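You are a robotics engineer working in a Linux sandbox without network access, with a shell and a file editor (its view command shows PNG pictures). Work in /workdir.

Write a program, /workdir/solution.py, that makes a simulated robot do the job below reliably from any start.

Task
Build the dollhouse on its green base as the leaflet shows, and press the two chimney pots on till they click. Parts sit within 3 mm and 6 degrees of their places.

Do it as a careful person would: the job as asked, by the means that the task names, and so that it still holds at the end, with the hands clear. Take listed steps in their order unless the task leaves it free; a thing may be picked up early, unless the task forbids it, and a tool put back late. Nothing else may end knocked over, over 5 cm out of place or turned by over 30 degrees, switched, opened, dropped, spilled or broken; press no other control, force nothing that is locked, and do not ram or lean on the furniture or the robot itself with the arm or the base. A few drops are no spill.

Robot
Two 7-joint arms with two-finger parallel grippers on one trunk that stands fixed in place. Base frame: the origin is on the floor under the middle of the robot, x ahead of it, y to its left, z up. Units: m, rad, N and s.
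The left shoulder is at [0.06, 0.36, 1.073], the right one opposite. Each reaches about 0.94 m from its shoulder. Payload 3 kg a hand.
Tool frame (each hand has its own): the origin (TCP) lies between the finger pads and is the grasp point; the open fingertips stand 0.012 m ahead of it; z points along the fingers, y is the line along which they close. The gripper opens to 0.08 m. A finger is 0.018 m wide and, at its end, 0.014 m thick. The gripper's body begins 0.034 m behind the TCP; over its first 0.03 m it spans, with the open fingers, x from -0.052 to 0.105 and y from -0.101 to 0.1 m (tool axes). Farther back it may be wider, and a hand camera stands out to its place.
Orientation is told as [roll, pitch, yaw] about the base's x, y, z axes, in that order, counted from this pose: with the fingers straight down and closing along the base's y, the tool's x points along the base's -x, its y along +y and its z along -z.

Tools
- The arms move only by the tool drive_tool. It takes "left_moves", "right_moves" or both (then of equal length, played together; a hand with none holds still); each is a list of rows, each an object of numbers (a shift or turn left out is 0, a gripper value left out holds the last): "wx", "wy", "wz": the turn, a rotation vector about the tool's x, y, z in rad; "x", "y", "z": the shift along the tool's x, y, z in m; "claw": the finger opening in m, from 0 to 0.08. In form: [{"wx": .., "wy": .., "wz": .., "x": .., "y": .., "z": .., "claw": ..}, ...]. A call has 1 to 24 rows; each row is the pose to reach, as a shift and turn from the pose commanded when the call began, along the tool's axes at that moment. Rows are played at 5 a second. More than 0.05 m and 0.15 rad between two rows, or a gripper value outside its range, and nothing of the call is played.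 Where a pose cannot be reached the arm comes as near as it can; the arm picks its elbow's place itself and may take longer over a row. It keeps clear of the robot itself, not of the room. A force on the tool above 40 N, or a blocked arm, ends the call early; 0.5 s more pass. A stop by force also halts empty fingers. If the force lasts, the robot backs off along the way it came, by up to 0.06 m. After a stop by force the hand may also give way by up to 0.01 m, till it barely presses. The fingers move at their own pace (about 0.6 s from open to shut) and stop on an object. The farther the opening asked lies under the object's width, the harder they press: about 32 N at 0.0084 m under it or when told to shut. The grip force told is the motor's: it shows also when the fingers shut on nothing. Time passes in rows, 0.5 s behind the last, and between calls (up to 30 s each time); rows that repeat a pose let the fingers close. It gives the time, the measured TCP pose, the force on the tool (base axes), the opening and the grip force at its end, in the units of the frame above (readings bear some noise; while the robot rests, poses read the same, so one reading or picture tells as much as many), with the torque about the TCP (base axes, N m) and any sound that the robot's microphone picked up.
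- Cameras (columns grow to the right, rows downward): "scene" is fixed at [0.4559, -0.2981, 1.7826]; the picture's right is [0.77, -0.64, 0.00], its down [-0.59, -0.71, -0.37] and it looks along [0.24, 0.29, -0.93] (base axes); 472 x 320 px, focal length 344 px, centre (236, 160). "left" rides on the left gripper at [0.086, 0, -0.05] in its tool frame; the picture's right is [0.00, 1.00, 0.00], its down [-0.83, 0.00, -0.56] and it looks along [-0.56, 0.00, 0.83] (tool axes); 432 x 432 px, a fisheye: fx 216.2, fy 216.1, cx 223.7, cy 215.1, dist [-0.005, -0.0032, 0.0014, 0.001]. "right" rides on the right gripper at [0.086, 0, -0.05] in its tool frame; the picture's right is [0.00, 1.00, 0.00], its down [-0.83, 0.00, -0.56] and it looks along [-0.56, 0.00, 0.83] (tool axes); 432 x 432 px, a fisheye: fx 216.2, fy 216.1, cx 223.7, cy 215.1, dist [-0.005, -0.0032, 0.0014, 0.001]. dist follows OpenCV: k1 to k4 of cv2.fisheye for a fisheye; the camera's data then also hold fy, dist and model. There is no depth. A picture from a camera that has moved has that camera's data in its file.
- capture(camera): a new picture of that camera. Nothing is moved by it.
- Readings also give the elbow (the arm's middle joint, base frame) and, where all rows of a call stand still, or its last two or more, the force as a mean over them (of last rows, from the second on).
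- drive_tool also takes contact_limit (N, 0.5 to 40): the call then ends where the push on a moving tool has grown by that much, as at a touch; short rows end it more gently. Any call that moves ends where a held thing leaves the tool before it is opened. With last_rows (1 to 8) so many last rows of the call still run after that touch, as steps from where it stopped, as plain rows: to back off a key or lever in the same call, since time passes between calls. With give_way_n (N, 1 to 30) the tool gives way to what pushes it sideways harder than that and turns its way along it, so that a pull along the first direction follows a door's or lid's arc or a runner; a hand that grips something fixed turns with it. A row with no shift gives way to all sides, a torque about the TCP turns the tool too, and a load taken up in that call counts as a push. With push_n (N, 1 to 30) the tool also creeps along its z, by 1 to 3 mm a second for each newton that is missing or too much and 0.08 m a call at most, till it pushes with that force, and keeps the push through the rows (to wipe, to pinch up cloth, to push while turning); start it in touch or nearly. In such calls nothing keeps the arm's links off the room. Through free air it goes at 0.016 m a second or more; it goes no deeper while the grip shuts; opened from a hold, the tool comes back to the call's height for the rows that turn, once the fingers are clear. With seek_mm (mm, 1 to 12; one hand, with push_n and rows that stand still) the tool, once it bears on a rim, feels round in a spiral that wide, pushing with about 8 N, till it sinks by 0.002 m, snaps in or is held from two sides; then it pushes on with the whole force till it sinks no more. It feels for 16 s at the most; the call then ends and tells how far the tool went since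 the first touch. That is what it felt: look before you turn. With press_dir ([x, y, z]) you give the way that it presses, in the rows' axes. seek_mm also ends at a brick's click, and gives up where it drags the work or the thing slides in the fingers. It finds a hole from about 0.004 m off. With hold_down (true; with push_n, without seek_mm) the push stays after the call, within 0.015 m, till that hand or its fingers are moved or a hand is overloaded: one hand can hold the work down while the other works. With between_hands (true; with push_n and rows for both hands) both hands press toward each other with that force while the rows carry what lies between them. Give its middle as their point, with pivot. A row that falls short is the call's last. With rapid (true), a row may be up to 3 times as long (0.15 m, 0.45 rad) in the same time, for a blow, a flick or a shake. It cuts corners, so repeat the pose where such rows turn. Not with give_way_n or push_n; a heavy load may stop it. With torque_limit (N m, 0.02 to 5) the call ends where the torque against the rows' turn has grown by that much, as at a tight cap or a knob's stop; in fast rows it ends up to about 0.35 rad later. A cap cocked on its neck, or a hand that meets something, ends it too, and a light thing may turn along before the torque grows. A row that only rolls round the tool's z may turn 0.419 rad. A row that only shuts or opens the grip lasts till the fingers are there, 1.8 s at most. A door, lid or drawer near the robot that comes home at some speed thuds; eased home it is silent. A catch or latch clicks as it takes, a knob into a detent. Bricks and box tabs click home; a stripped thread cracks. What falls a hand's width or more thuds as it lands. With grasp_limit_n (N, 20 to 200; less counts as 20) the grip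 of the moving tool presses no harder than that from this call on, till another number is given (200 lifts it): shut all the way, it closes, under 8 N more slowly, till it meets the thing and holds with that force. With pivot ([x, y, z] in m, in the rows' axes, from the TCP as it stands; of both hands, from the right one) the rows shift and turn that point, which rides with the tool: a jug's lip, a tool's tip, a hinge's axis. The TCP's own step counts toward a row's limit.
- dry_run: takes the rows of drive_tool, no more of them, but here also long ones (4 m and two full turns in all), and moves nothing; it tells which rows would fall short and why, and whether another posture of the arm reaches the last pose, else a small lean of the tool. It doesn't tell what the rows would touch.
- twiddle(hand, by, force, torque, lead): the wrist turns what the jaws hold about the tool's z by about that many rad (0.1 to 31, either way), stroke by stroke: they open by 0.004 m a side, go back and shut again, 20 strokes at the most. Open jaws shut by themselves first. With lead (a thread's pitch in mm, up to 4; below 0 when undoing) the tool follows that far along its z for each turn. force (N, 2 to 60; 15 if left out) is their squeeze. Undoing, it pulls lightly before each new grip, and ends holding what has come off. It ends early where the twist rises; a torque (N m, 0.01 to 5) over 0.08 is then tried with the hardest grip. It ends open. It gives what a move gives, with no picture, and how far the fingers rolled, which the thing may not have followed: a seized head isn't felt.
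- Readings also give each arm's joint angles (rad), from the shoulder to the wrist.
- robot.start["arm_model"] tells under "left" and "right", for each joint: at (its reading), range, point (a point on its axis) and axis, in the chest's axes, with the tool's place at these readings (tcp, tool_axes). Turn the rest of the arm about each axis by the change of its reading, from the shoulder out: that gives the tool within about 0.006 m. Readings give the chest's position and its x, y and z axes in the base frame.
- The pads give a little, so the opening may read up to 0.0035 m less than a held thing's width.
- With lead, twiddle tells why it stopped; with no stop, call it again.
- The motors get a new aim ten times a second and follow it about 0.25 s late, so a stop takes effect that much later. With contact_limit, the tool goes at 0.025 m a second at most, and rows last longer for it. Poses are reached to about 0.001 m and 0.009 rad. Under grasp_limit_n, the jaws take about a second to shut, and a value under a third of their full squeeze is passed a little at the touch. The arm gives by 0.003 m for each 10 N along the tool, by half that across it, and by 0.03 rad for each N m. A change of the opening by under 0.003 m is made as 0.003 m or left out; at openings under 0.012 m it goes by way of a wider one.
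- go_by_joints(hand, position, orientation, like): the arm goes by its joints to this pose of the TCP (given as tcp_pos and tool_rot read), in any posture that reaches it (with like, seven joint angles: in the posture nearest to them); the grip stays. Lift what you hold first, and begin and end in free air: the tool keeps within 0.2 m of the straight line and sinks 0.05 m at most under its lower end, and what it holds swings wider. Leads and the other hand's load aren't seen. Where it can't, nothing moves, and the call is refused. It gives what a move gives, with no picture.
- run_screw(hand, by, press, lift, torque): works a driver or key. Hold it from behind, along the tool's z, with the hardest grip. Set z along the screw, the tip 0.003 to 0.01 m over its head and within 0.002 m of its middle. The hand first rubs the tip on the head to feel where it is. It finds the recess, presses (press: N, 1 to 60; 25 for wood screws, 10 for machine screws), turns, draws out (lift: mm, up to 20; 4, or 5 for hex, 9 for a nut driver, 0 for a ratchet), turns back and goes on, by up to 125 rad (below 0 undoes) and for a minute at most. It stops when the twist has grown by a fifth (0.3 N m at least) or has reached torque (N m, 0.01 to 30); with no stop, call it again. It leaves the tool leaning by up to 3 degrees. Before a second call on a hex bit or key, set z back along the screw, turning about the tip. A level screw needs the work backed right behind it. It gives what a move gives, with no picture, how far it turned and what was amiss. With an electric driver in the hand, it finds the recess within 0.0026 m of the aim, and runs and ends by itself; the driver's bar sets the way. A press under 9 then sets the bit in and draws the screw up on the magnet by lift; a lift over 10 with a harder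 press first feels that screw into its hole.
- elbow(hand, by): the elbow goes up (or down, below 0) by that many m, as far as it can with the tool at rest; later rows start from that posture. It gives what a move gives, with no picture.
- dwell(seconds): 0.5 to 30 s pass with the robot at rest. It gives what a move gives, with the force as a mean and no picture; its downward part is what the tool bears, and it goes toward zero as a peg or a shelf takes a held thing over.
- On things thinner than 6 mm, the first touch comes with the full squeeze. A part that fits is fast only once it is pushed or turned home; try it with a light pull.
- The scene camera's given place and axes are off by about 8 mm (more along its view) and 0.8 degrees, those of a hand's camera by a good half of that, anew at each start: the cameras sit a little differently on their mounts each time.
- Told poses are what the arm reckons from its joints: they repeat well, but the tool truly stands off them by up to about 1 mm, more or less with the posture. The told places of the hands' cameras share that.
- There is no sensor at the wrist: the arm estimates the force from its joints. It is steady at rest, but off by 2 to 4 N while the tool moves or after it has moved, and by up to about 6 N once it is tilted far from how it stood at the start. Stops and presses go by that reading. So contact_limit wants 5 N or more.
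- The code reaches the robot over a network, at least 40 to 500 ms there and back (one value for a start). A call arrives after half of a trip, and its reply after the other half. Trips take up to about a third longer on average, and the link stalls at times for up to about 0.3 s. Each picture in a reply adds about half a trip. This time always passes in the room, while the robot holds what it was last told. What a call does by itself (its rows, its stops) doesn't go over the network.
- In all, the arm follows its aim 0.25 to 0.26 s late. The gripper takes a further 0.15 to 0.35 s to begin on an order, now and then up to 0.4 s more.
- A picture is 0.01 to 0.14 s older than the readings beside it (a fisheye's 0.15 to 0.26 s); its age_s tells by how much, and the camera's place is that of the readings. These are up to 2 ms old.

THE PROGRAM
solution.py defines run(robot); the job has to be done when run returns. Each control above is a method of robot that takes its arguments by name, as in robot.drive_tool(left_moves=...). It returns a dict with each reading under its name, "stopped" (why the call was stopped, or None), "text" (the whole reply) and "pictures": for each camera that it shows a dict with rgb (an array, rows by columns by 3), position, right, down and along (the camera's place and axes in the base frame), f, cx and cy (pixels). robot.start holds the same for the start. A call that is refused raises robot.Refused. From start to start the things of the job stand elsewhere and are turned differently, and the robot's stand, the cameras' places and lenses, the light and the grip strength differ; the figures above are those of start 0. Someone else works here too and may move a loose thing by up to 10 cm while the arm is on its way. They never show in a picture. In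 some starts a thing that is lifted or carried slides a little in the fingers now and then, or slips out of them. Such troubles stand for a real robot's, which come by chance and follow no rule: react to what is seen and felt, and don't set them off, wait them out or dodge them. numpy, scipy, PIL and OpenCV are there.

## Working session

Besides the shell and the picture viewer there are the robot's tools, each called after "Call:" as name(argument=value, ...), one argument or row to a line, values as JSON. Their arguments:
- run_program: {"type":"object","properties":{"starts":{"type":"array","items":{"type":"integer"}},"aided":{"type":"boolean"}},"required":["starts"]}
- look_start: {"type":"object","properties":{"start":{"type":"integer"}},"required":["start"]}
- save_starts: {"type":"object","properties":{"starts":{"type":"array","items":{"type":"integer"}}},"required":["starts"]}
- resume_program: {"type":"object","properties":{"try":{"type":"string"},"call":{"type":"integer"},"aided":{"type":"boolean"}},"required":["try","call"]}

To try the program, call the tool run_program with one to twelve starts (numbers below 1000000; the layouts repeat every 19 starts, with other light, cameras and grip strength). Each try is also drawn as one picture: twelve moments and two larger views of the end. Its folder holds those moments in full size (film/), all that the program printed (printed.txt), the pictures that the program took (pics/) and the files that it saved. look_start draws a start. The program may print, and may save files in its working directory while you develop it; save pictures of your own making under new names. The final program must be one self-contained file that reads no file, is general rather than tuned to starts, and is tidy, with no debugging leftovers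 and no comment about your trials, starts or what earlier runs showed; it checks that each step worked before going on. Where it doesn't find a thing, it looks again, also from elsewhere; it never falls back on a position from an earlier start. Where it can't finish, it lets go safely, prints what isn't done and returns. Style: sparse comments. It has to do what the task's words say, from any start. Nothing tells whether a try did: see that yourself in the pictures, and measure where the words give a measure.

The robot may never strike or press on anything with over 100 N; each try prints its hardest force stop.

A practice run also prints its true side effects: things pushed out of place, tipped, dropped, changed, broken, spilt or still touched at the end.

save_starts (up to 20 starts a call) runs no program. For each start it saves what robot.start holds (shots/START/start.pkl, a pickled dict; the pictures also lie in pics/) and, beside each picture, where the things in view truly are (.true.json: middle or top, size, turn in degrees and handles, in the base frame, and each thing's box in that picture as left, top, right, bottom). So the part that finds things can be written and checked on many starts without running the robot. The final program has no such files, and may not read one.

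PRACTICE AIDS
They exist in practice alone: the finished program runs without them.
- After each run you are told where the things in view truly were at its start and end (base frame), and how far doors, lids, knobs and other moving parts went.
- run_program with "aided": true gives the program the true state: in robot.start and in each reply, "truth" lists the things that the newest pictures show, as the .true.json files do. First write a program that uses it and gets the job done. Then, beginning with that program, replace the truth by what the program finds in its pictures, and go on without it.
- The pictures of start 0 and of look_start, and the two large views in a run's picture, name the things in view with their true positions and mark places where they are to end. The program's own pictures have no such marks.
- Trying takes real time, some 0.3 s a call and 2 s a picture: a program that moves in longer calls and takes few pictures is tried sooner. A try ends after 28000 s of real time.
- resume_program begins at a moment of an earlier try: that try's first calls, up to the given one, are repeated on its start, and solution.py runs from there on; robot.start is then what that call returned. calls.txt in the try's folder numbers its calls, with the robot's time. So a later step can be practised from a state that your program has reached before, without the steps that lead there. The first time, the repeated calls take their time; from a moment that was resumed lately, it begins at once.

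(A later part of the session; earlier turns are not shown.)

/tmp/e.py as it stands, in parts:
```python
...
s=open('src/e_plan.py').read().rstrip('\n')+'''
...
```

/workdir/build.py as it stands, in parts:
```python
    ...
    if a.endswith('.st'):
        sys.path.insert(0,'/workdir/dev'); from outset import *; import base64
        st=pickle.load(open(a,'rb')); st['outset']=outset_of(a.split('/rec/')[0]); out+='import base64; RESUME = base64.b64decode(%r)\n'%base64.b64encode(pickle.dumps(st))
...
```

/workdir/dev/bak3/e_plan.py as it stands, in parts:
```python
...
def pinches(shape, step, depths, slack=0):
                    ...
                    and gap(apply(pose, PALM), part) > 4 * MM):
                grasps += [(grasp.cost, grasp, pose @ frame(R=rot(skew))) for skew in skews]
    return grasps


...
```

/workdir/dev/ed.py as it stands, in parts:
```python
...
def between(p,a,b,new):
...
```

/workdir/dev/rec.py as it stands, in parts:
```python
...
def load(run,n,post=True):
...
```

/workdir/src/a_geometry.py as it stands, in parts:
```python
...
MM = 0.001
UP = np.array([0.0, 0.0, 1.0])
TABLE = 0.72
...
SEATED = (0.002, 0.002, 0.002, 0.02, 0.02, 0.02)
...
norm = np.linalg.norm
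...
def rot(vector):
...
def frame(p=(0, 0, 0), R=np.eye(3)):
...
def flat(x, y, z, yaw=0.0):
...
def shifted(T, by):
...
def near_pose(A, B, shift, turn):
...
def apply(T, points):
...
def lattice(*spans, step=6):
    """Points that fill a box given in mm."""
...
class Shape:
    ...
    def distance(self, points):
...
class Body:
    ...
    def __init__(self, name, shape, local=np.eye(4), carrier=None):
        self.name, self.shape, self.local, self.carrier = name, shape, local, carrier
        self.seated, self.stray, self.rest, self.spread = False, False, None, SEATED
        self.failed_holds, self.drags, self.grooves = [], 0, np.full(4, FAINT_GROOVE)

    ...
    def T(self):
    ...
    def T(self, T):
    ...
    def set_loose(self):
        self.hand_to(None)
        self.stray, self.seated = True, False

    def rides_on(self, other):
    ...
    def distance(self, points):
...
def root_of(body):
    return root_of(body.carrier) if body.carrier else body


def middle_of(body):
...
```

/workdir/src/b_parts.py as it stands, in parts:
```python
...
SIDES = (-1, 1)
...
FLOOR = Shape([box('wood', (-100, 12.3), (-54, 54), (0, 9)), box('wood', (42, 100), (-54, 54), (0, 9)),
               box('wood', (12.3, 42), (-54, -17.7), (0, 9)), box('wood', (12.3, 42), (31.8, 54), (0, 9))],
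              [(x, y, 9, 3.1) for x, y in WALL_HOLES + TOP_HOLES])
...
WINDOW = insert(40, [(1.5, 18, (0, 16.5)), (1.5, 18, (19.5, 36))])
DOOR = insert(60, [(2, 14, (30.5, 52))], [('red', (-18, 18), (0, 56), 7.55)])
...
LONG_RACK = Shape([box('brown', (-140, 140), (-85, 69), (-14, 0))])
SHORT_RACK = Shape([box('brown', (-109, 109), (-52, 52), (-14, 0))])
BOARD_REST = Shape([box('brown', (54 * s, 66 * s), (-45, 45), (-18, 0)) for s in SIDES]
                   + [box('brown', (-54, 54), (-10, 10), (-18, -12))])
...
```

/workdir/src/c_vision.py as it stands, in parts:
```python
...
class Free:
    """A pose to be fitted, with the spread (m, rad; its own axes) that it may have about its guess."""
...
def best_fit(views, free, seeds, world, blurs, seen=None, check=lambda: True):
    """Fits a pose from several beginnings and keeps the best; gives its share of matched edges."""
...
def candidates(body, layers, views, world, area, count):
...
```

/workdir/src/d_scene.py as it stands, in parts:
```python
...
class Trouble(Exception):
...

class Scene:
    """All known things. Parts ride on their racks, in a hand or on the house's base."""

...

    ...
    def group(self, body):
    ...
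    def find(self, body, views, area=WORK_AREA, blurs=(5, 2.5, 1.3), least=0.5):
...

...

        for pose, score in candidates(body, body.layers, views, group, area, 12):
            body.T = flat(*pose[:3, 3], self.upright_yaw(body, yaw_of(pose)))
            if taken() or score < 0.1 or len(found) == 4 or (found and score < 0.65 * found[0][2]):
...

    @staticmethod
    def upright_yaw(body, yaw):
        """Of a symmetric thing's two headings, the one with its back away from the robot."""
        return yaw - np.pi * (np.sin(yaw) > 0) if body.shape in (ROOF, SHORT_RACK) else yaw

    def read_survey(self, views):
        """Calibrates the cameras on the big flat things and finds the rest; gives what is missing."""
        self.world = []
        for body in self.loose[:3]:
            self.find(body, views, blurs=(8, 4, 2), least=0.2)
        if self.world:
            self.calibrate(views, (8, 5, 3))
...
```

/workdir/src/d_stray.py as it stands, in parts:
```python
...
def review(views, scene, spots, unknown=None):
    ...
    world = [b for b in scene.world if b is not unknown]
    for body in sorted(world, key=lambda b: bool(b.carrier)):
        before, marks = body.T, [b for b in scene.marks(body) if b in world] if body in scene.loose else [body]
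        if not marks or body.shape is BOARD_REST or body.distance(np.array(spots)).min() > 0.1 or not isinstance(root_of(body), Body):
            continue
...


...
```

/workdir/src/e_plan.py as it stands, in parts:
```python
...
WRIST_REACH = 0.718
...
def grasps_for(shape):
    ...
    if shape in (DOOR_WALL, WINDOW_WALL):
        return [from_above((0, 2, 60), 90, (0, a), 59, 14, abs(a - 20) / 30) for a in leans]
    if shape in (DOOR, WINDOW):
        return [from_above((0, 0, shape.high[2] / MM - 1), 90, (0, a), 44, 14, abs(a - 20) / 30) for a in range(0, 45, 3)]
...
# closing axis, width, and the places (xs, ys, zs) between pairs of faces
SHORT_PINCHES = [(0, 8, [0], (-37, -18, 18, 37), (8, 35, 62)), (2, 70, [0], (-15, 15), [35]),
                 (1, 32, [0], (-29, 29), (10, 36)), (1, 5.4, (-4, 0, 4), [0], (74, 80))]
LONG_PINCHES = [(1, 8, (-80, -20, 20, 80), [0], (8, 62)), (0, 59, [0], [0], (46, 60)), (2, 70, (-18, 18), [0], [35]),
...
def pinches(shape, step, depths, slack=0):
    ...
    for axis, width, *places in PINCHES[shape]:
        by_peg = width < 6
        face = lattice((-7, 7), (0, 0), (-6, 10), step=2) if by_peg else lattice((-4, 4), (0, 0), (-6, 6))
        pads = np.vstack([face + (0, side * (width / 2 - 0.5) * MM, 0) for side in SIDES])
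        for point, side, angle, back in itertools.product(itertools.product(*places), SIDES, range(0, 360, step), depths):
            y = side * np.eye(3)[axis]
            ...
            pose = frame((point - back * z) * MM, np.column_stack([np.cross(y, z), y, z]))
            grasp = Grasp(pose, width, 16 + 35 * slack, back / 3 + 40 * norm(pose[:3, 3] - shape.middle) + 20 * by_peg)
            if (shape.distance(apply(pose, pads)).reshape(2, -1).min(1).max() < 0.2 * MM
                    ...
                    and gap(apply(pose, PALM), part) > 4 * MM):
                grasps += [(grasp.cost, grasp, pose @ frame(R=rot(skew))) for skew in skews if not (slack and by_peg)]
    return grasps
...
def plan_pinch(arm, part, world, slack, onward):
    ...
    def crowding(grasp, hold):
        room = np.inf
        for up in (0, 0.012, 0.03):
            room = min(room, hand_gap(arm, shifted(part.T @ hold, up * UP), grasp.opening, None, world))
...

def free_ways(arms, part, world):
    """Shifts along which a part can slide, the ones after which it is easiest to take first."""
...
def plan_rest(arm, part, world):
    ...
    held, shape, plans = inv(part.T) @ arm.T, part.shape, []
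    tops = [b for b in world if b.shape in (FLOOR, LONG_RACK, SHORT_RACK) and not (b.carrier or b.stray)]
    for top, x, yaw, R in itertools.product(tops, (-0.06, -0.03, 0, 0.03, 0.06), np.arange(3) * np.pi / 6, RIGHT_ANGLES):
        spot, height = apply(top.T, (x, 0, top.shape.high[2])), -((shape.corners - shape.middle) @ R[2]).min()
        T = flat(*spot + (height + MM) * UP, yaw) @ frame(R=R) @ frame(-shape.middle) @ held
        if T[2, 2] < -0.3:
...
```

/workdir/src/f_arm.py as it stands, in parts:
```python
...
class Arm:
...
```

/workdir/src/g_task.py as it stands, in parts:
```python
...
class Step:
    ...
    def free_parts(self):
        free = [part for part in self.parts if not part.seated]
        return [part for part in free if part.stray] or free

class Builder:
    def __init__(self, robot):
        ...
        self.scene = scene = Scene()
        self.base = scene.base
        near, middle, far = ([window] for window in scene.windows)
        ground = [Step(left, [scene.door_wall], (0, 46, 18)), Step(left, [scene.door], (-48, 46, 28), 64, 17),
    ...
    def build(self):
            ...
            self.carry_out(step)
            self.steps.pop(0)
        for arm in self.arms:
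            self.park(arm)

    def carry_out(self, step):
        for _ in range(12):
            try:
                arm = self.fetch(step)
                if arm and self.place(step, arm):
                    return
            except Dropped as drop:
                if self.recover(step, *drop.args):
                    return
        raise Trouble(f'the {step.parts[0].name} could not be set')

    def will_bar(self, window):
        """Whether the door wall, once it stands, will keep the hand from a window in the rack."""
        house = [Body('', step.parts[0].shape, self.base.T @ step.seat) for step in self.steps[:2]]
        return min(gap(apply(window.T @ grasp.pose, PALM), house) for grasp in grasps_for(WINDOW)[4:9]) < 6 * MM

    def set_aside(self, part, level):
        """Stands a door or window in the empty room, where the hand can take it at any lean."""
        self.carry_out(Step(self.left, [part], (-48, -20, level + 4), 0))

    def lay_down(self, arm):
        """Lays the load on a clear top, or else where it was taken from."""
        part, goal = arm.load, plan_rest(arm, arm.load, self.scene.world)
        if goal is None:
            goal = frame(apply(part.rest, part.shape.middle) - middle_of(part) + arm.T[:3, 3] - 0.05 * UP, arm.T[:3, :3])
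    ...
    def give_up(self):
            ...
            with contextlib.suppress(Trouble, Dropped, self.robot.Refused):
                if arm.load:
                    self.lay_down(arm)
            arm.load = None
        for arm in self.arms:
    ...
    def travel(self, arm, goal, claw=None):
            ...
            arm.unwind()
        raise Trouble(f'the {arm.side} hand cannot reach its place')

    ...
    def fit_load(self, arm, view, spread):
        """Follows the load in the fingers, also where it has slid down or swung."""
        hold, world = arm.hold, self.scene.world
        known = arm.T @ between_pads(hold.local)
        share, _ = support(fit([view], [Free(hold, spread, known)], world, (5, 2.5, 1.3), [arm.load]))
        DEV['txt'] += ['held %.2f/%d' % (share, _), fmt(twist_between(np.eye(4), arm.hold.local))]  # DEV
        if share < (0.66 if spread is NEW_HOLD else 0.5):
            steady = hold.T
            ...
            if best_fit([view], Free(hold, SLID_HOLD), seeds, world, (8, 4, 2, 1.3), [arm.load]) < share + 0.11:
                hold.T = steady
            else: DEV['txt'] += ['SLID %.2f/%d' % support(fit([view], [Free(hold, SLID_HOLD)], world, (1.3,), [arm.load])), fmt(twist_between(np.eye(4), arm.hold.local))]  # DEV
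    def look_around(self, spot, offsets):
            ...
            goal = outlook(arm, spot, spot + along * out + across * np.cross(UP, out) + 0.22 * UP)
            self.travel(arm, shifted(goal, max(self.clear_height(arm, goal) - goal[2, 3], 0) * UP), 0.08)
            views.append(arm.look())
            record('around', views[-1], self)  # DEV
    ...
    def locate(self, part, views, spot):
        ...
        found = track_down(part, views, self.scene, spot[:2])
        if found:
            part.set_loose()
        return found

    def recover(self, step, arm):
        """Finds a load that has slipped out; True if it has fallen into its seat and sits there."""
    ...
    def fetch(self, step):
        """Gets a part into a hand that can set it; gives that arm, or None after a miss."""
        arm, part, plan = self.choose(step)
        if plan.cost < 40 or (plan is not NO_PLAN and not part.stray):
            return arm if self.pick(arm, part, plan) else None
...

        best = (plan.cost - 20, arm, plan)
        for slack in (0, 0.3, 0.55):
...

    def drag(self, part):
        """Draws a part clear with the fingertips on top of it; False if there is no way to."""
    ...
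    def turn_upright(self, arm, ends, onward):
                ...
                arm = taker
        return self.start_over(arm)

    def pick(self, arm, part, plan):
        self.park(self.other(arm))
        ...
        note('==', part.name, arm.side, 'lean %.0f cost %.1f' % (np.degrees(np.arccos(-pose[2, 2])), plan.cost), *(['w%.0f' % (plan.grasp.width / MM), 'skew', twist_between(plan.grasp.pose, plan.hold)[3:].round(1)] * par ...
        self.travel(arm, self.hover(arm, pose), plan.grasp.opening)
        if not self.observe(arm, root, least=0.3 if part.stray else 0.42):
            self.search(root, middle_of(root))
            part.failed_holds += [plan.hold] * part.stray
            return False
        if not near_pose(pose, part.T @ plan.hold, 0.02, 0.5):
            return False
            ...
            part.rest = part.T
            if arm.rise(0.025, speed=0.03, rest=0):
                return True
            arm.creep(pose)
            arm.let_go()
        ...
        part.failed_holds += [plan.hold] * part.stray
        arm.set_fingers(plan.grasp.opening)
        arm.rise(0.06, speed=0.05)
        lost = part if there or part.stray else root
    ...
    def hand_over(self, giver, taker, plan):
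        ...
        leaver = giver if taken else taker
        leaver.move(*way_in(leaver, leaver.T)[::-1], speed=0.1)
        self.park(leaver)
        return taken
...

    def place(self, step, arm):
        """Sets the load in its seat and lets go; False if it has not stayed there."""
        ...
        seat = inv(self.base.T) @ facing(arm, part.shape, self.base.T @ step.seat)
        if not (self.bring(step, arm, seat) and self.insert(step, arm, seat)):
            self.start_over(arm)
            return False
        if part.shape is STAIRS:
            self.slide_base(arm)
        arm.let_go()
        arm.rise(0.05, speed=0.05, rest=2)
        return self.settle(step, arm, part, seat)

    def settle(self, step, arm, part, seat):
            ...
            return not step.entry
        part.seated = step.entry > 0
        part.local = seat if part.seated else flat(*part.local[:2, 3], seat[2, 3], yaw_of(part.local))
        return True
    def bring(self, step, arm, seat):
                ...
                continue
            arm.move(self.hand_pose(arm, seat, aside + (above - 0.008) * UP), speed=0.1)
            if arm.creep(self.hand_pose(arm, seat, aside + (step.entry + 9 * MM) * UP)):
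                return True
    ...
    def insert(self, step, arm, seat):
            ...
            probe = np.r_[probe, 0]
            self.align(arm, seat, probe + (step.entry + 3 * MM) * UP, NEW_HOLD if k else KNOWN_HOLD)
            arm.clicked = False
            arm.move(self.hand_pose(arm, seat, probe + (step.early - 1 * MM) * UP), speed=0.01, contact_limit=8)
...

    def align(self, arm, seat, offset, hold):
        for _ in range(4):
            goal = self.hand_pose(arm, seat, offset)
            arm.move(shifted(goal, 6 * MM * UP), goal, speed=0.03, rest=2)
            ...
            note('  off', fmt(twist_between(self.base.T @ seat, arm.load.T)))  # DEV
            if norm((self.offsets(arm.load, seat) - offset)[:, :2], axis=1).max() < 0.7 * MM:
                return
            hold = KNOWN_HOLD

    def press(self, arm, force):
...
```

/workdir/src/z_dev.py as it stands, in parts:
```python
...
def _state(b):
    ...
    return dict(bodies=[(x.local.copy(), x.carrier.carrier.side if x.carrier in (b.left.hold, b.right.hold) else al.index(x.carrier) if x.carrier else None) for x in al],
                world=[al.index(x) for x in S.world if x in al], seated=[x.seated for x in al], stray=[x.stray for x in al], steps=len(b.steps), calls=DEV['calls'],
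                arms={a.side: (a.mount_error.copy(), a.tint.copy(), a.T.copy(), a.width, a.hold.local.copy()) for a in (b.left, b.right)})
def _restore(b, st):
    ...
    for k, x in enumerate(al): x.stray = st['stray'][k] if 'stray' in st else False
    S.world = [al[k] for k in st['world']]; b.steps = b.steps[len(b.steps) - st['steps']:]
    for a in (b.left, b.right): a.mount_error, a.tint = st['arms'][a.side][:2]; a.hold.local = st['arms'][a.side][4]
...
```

View /workdir/v/a.png

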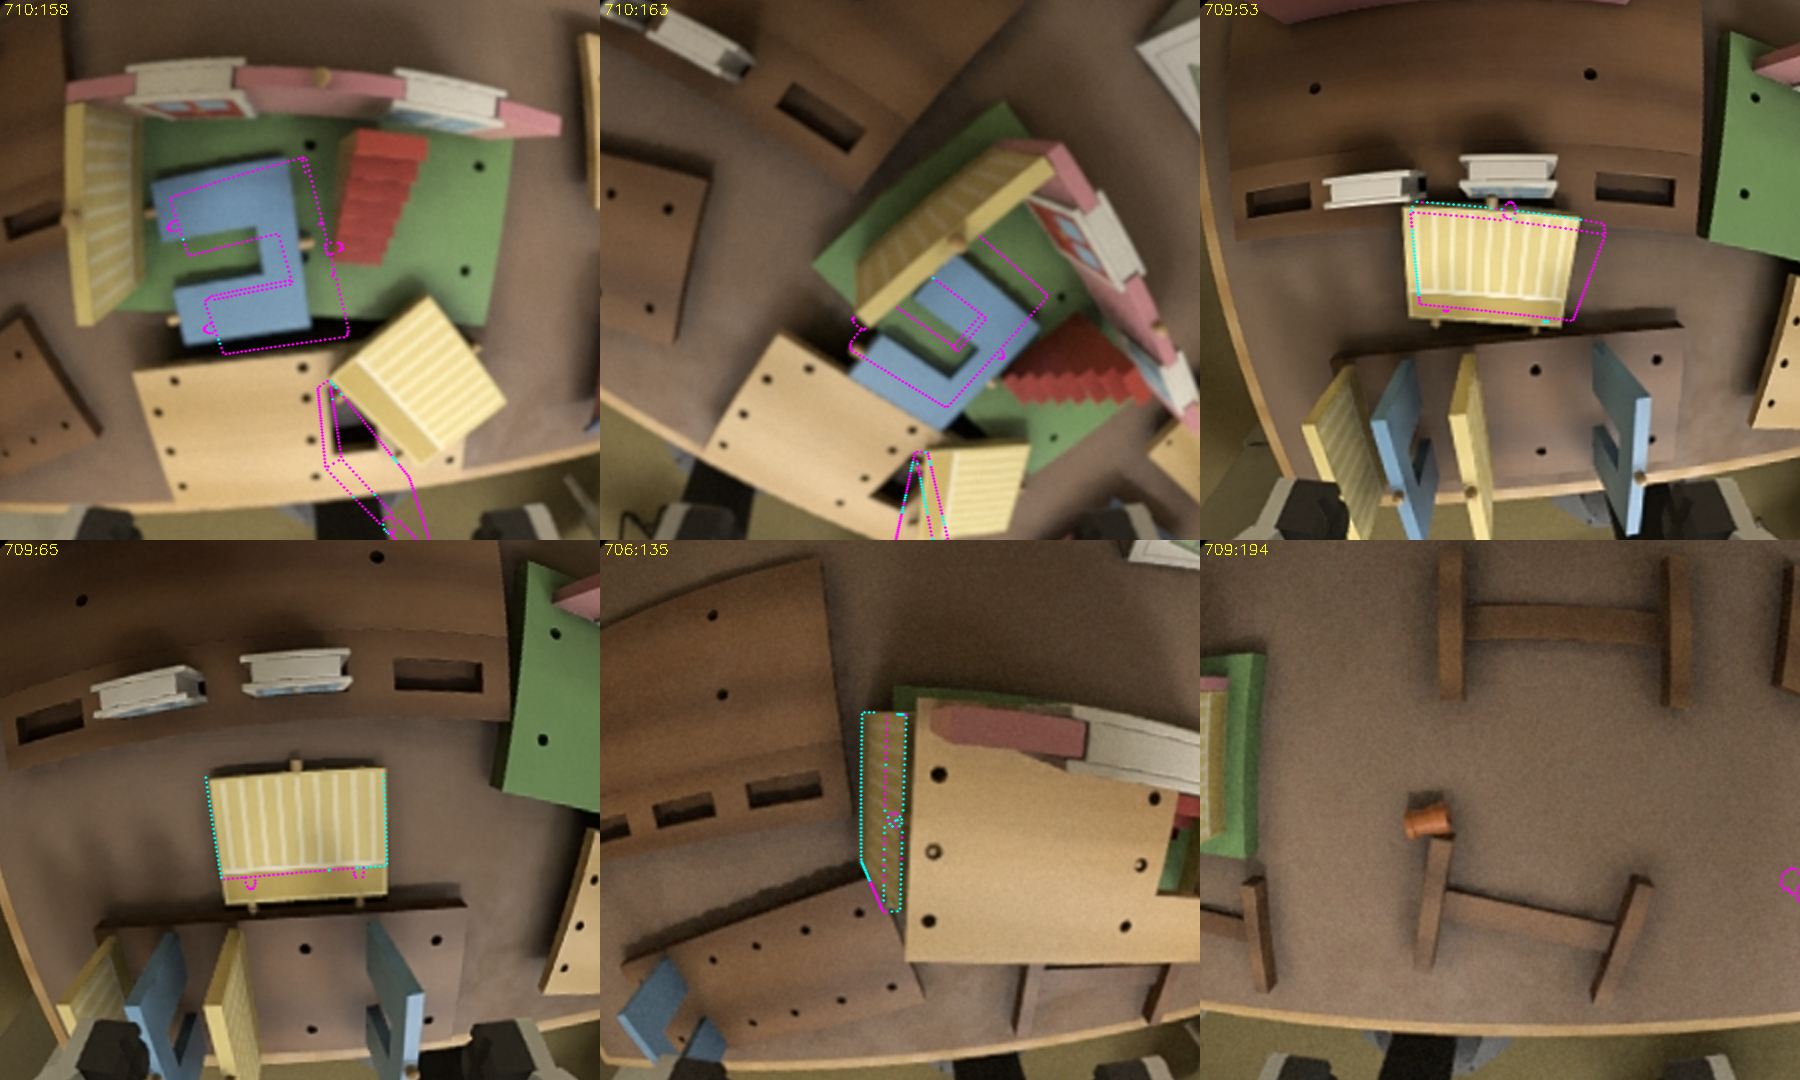

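```bash
cd /workdir/dev; python - <<'E'
import sys; sys.path.insert(0,'/workdir/dev'); from ed import *
sub('a_geometry.py',"        self.stray, self.seated = True, False\n","        self.stray = True\n","self.seated, self.stray, self.rest, self.spread = False, False, None, SEATED","self.seated, self.stray, self.rest, self.spread = None, False, None, SEATED")
sub('d_scene.py',"class Scene:","class Unreachable(Trouble):\n    pass\n\n\nclass Scene:",
"""        for pose, score in candidates(body, body.layers, views, group, area, 12):
""","""        layers = [(colour, z + (b.T - before)[2, 3] / MM) for b in group if b in self.loose for colour, z in b.layers]
        poses = candidates(body, layers, views, group, area, 12)
        if body in self.world:
            poses.insert(1, (before, max(poses[0][1], 0.1)))
        for pose, score in poses:
""")
sub('d_stray.py',"if not marks or body.shape is BOARD_REST or body.distance(np.array(spots)).min() > 0.1 or not isinstance(root_of(body), Body):",
"if not marks or body.shape in (BOARD_REST, DOOR, WINDOW) or body.distance(np.array(spots)).min() > 0.1:",
"    for body in sorted(world, key=lambda b: bool(b.carrier)):","    for body in sorted((b for b in world if root_of(b) in world), key=lambda b: bool(b.carrier)):")
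sub('a_geometry.py',"    return root_of(body.carrier) if body.carrier else body","    return root_of(body.carrier) if isinstance(body.carrier, Body) else body")
sub('e_plan.py',"        return [from_above((0, 2, 60), 90, (0, a), 59, 14, abs(a - 20) / 30) for a in leans]\n",
"""        return ([from_above((0, 2, 60), 90, (0, a), 59, 14, abs(a - 20) / 30) for a in leans]
                + [from_above((14 * s, 0, 62), 90 - 90 * s, (0, a), 8, 14, 15) for s in SIDES for a in (0, 10)])
""",
"""(2, 70, [0], (-15, 15), [35]),
                 (1, 32, [0], (-29, 29), (10, 36)), (1, 5.4, (-4, 0, 4), [0], (74, 80))]""","""(2, 70, [0], (-15, 15), [35]), (1, 32, [0], (-29, 29), (10, 36))]""",
"""        by_peg = width < 6
        face = lattice((-7, 7), (0, 0), (-6, 10), step=2) if by_peg else lattice((-4, 4), (0, 0), (-6, 6))
        pads = np.vstack([face + (0, side * (width / 2 - 0.5) * MM, 0) for side in SIDES])
""","""        pads = np.vstack([lattice((-4, 4), [side * (width / 2 - 0.5)] * 2, (-6, 6)) for side in SIDES])
"""," + 20 * by_peg)",")"," for skew in skews if not (slack and by_peg)]"," for skew in skews]",
"for up in (0, 0.012, 0.03):","for up in (0, 0.012, 0.03, 0.055):",
"def free_ways(",'''def way_out(arm, world):
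    """The shortest slide after which the load can be lifted without taking anything along."""
    part, others = arm.load, [b for b in world if b is not arm.load]
    points = np.vstack([apply(part.T, part.shape.points), apply(arm.T, np.vstack([finger_points(arm.width), PALM[::3]]))])

    def snag(way):
        path = [way * k / 4 + 3 * MM * UP for k in range(1, 5)] + [way + up * UP for up in np.arange(0.006, 0.1, 0.009)]
        return sum(max(-gap(points + step, others) - 2 * MM, 0) for step in path) + 0.1 * norm(way)

    ways = [rot(k * np.pi / 6 * UP)[0] * length for length in (0.01, 0.02, 0.04, 0.06, 0.09) for k in range(12)]
    return min([np.zeros(3)] + ways * bool(snag(np.zeros(3)) > 2 * MM), key=snag)


def free_ways(''')
between('e_plan.py','''    tops = [b for b in world if b.shape in (FLOOR, LONG_RACK, SHORT_RACK) and not''','''        T = flat(*spot''','''    spots = [(None, np.array([x, y, TABLE])) for x in (0.65, 0.7, 0.75, 0.8) for y in np.arange(-0.42, 0.4, 0.06)]
    spots += [(b, apply(b.T, (x, 0, b.shape.high[2]))) for b in world for x in (-0.06, -0.03, 0, 0.03, 0.06)
              if b.shape in (FLOOR, LONG_RACK, SHORT_RACK) and not (b.carrier or b.stray)]
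    for (top, spot), yaw, R in itertools.product(spots, np.arange(3) * np.pi / 6, RIGHT_ANGLES):
        height = -((shape.corners - shape.middle) @ R[2]).min()
''')
sub('g_task.py',"        free = [part for part in self.parts if not part.seated]\n","        free = [part for part in self.parts if part.seated is self] or [part for part in self.parts if not part.seated]\n")
between('g_task.py',"    def carry_out(self, step):","    def will_bar",'''    def carry_out(self, step):
        for _ in range(14):
            try:
                arm = self.fetch(step)
                if arm and self.place(step, arm):
                    return
            except Dropped as drop:
                if self.recover(step, *drop.args):
                    return
            except Unreachable:
                note('  UNREACHABLE')  # DEV
                continue
        raise Trouble(f'the {step.parts[0].name} could not be set')

    def inspect(self):
        """After a mishap, looks the house over and sets again what has been knocked askew."""
        while self.shaken:
            self.shaken, top = False, max(middle_of(b)[2] for b in self.scene.group(self.base))
            spot = np.r_[self.base.T[:2, 3], top]
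            review(self.look_around(spot, AROUND[0]), self.scene, [spot])
            for part in [b for b in self.scene.world if b.seated and b.stray]:
                self.carry_out(part.seated)

''')
sub('g_task.py',"            self.steps.pop(0)\n","            self.steps.pop(0)\n            self.inspect()\n",
"        self.base = scene.base\n","        self.base, self.shaken = scene.base, False\n",
"        raise Trouble(f'the {arm.side} hand cannot reach its place')","        raise Unreachable(f'the {arm.side} hand cannot reach its place')",
"""        if arm.load:
            self.fit_load(arm, view, hold)
""","""        for holder in self.arms:
            if holder.load and (holder is arm or holder.load is body):
                self.fit_load(holder, view, hold)
""",
"""        hold, world = arm.hold, self.scene.world
""","""        hold, world = arm.hold, self.scene.world + [self.other(view.arm).body()]
""")
between('g_task.py',"        if share < (0.66 if spread is NEW_HOLD else 0.5):","                hold.T = steady",'''        if share < (0.5 if spread is KNOWN_HOLD else 1 if arm.load.stray else 0.66):
            steady, sure = hold.T, arm.load.stray and spread is NEW_HOLD
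            seeds = [shifted(known, -down * UP) @ frame(R=rot((0, swing, 0)))
                     for down in np.arange(0, 0.026, 0.006) for swing in (0, -0.25, 0.25, -0.5, 0.5)]
            seeds += [known @ frame((x, 0, 0), rot((0, swing, 0))) for x in (-0.007, 0, 0.007) for swing in (-0.13, 0.13)] * sure
            if best_fit([view], Free(hold, SLID_HOLD), seeds, world, (8, 4, 2, 1.3), [arm.load]) < share + (0.05 if sure else 0.11):
''')
sub('g_task.py',"""            self.travel(arm, shifted(goal, max(self.clear_height(arm, goal) - goal[2, 3], 0) * UP), 0.08)
""","""            with contextlib.suppress(Unreachable):
                self.travel(arm, shifted(goal, max(self.clear_height(arm, goal) - goal[2, 3], 0) * UP), 0.08)
""",
"""        if found:
            part.set_loose()
""","""        if found:
            part.set_loose()
            review(views, self.scene, [middle_of(part)])
            self.shaken |= norm(middle_of(part) - middle_of(self.base)) < 0.25 or norm(spot - middle_of(self.base)) < 0.25
""")
between('g_task.py',"        arm, part, plan = self.choose(step)\n        if plan.cost < 40","        best = (plan.cost - 20",'''        for arm in self.arms:
            if arm.load:
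                return self.turn_upright(arm, *self.relay(step, arm.load))
        arm, part, plan = self.choose(step)
        if plan.cost < 40 or (plan is not NO_PLAN and not part.stray):
            return arm if self.pick(arm, part, plan) else None
        ends, onward = self.relay(step, part)
''')
sub('g_task.py',"    def drag(self, part):",'''    def relay(self, step, part):
        """Each arm's holds for setting a part, and the cost of passing it on into one of them from a grasp."""
        ends = {arm: endings(arm, part, self.goal_of(step), self.scene.world) for arm in self.arms}

        @functools.lru_cache(None)
        def onward(giver, grasp):
            return plan_handover(part, giver, grasp.pose, grasp.opening, self.other(giver), ends[self.other(giver)]).cost

        return ends, onward

    def drag(self, part):''',
"        return self.start_over(arm)\n","        self.start_over(arm)\n        return None\n",
"""        self.travel(arm, self.hover(arm, pose), plan.grasp.opening)
        if not self.observe""","""        part.failed_holds += [plan.hold] * part.stray
        self.travel(arm, self.hover(arm, pose), plan.grasp.opening)
        if not self.observe""",
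"""            self.search(root, middle_of(root))
            part.failed_holds += [plan.hold] * part.stray
""","""            self.search(root, middle_of(root))
""",
"""  # DEV
        part.failed_holds += [plan.hold] * part.stray
        arm.set_fingers""","""  # DEV
        arm.set_fingers""",
"""            if arm.rise(0.025, speed=0.03, rest=0):
                return True
""","""            way = way_out(arm, self.scene.world) if part.stray else np.zeros(3)
            if way.any(): note('  WAY OUT', (way / MM).round())  # DEV
            if arm.move(*(shifted(arm.T, by) for by in [2 * MM * UP, way + 3 * MM * UP] * bool(way.any()) + [way + 0.025 * UP]),
                        speed=0.03, rest=0):
                return True
""",
"""        leaver.move(*way_in(leaver, leaver.T)[::-1], speed=0.1)
""","""        out, back, close = way_in(leaver, leaver.T)
        leaver.move(close, speed=0.05)
        if taken:
            DEV['txt'] = []  # DEV
            view = giver.look()
            record('given', view, self)  # DEV
            self.fit_load(taker, view, NEW_HOLD)
            note('  given', *DEV['txt'])  # DEV
        leaver.move(back, out, speed=0.1)
""",
"""        if not (self.bring(step, arm, seat) and self.insert(step, arm, seat)):
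            self.start_over(arm)
            return False
""","""        if not (self.bring(step, arm, seat) and self.insert(step, arm, seat)):
            if self.has_slid(arm):
                part.stray = True
            else:
                self.start_over(arm)
                self.shaken = True
                self.inspect()
            return False
""",
"    def place(self, step, arm):","""    @staticmethod
    def has_slid(arm):
        return not near_pose(arm.hold.local, np.eye(4), 5 * MM, 0.07)

    def can_set(self, arm, seat):
        \"\"\"Whether a load that may have slid in the fingers can still be set as it is held.\"\"\"
        goal = self.hand_pose(arm, seat)
        return not self.has_slid(arm) or (stretch(arm, goal) < WRIST_REACH
                                          and hand_gap(arm, goal, arm.grasp.opening, arm.load, self.scene.world) > -MM)

    def place(self, step, arm):""",
"        part.seated = step.entry > 0\n","        part.seated = step if step.entry else None\n",
"""            arm.move(self.hand_pose(arm, seat, aside + (above - 0.008) * UP), speed=0.1)
""","""            if not self.can_set(arm, seat):
                note('  CANNOT SET')  # DEV
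                break
            arm.move(self.hand_pose(arm, seat, aside + (above - 0.008) * UP), speed=0.1)
""",
"""            self.align(arm, seat, probe + (step.entry + 3 * MM) * UP, NEW_HOLD if k else KNOWN_HOLD)
""","""            if self.align(arm, seat, probe + (step.entry + 3 * MM) * UP, NEW_HOLD if k else KNOWN_HOLD) > 4 * MM:
                note('  NOT ALIGNED')  # DEV
                break
""",
"""    def align(self, arm, seat, offset, hold):
""","""    def align(self, arm, seat, offset, hold):
        \"\"\"Steers the load to an offset from its seat by sight; gives how far it is still off.\"\"\"
""",
"""            if norm((self.offsets(arm.load, seat) - offset)[:, :2], axis=1).max() < 0.7 * MM:
                return
            hold = KNOWN_HOLD
""","""            error, hold = norm((self.offsets(arm.load, seat) - offset)[:, :2], axis=1).max(), KNOWN_HOLD
            if error < 0.7 * MM:
                break
        return error
""")
sub('z_dev.py',"seated=[x.seated for x in al]","seated=[bool(x.seated) for x in al]",
"    S.world = [al[k] for k in st['world']];","""    for x in al:
        if x.seated: x.seated = min((s for s in b.steps if x in s.parts), key=lambda s: norm((b.base.T @ s.seat - x.T)[:3, 3]))
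    S.world = [al[k] for k in st['world']];""")
E
grep -n "root_of" ../src/*.py; python bsum.py a | cut -c1-400 | sed -n '21,60p'; tail -1 o1.txt
```

```text
../src/a_geometry.py:192:def root_of(body):
../src/a_geometry.py:193:    return root_of(body.carrier) if isinstance(body.carrier, Body) else body
../src/d_stray.py:151:    for body in sorted((b for b in world if root_of(b) in world), key=lambda b: bool(b.carrier)):
../src/g_task.py:379:        root, pose = root_of(part), part.T @ plan.hold
705:132 False  track side wall 0.28 [0.64 0.44 0.77] up [0.57 0.03 0.82] | OLD side wall 0.24 [0.514 0.115 0.721] up [-0.92 -0.37 [] []
706:74 True  track inner wall 0.69 [ 0.696 -0.016 0.749] up [ 0.9 -0.02 -0.43] | OLD inner wall 0.68 [ 0.696 -0.016 0.749] up [ 0.9 -0. [' near window 0.68/124 0.68 [-1.1 0.2 -0.5|-3 -13 -4]', ' near staircase 0.60/257 0.62 [0.4 1.0 -2.9|15 -16 -16]'] [' root floor 0.76/716 [-0.8 -9.7 0.4|-2 2 0]']
707:151 False  track chimney pot 0.00 [ 0.761 -0.042 0.951] up [-0.24 0.86 0.45] | OLD chimney pot 0.55 [ 0.764 -0.044 0.946] up [ 0.87 0 [] []
708:162 True  track roof 0.80 [ 0.72 -0.2 0.77] up [0.09 0.01 1. ] | OLD roof 0.41 [ 0.722 -0.202 0.763] up [ 0.04 -0.01 1. [] []
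800:0 True  track side wall 0.83 [0.64 0.34 0.77] up [ 0.2 -0. 0.98] | OLD  [] []
69 600:19=0.72 601:19=0.81 601:30=0.75 602:19=0.79 602:43=0.69 602:63=0.77 602:69=0.77 602:116=0.77 602:128=0.85 602:152=0.78 603:19=0.78 603:30=0.79 603:49=0.73 604:19=0.76 604:33=0.77 604:76=0.71 604:127=0.82 604:144=0.79 605:19=0.72 606:19=0.71 606:38=0.78 607:19=0.76 607:30=0.76 607:55=0.74 607:100=0.81 607:114=0.83 607:136=0.65 607:152=0.83 609:19=0.77 609:46=0.76 610:19=0.76 610:34=0.79 611:
??? 708:62 True -  root short rack 0.81/1266 [-0.5 0.3 -0.4|-2 -1 3] | track side wall 0.80 [0.643 0.19 0.769] up [-0. -0. 1.] 19s
```

```bash
cd /workdir; ls; ls dev | head -80; wc -l src/*.py; ps aux | grep python | head; tail -5 dev/o1.txt
```

```text
build.py
dev
mont.py
pics
runs
shots
solution.py
src
start0
up.py
v
ba.py
bak1
bak2
bak3
bak4
bench.py
bind.py
brief.sh
bshow.py
bsum.py
col.py
col2.py
core0.py
dbg.py
doors.py
dragt.py
drops.py
ed.py
f1.txt
f2.txt
feas.py
feas2.py
fin.py
flat_t.py
gr.py
held.py
inject.py
kin.py
lab.pk
lab.py
lab2.py
lay.py
lib.py
look.py
m1.py
m2.py
m3.py
m4.py
m5.py
m6.py
m7.py
meas.py
mem.py
ms.py
o1.txt
o2.txt
odd.sh
outset.py
pl.py
plan_t.py
rec.py
roofs.pk
show.py
story.sh
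stray.py
sv.py
t1.py
t2.py
t3.py
t4.py
t608.py
t_arm.py
test_drops.py
test_stuck.py
tr.py
vis.py
why.py
   199 src/a_geometry.py
    84 src/b_parts.py
   281 src/c_vision.py
   126 src/d_scene.py
   191 src/d_stray.py
   411 src/e_plan.py
   121 src/f_arm.py
   637 src/g_task.py
    60 src/z_dev.py
  2110 total
agent    29459  0.0  0.0   4320  2672 ?        S    23:19   0:00 grep python
??? 708:31 True -  root base 0.69/1174 [-0.3 0.4 -0.1|-2 -0 1] | root long rack 0.71/577 [0.0 0.3 0.6|-4 -2 0] | near window 0.67/97 0.69 [-0.4 -1.1 1.5|-57 14 -0] | near staircase 0.61/206 0.61 [-0.1 0.3 -0.6|12 1 16] | track door 0.66 [0.728 0.036 0.746] up [-0.09 0.99 0.07] 40s
??? 708:56 True -  root short rack 0.81/1266 [-0.7 0.3 -0.3|-1 -0 3] | track side wall 0.78 [0.643 0.191 0.769] up [0. 0. 1.] 19s
??? 708:62 True -  root short rack 0.81/1266 [-0.5 0.3 -0.4|-2 -1 3] | track side wall 0.80 [0.643 0.19 0.769] up [-0. -0. 1.] 19s
??? 708:80 True -  root base 0.63/1389 [-0.1 0.1 -0.0|1 -1 1] | root floor 0.71/674 [0.1 -0.9 -0.4|-1 1 13] | near door wall 0.39/230 0.72 [-0.2 1.0 -0.0|-106 3 1] | KNOCKED door wall | near door 0.47/149 0.66 [-0.0 2.3 0.4|-113 -4 -7] | KNOCKED door | near window 0.45/121 0.64 29s
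??? 708:122 True -  root short rack 0.80/542 [-0.5 1.0 -0.7|-2 0 2] | track side wall 0.80 [0.674 0.3 0.769] up [ 0. -0. 1.] 21s
```

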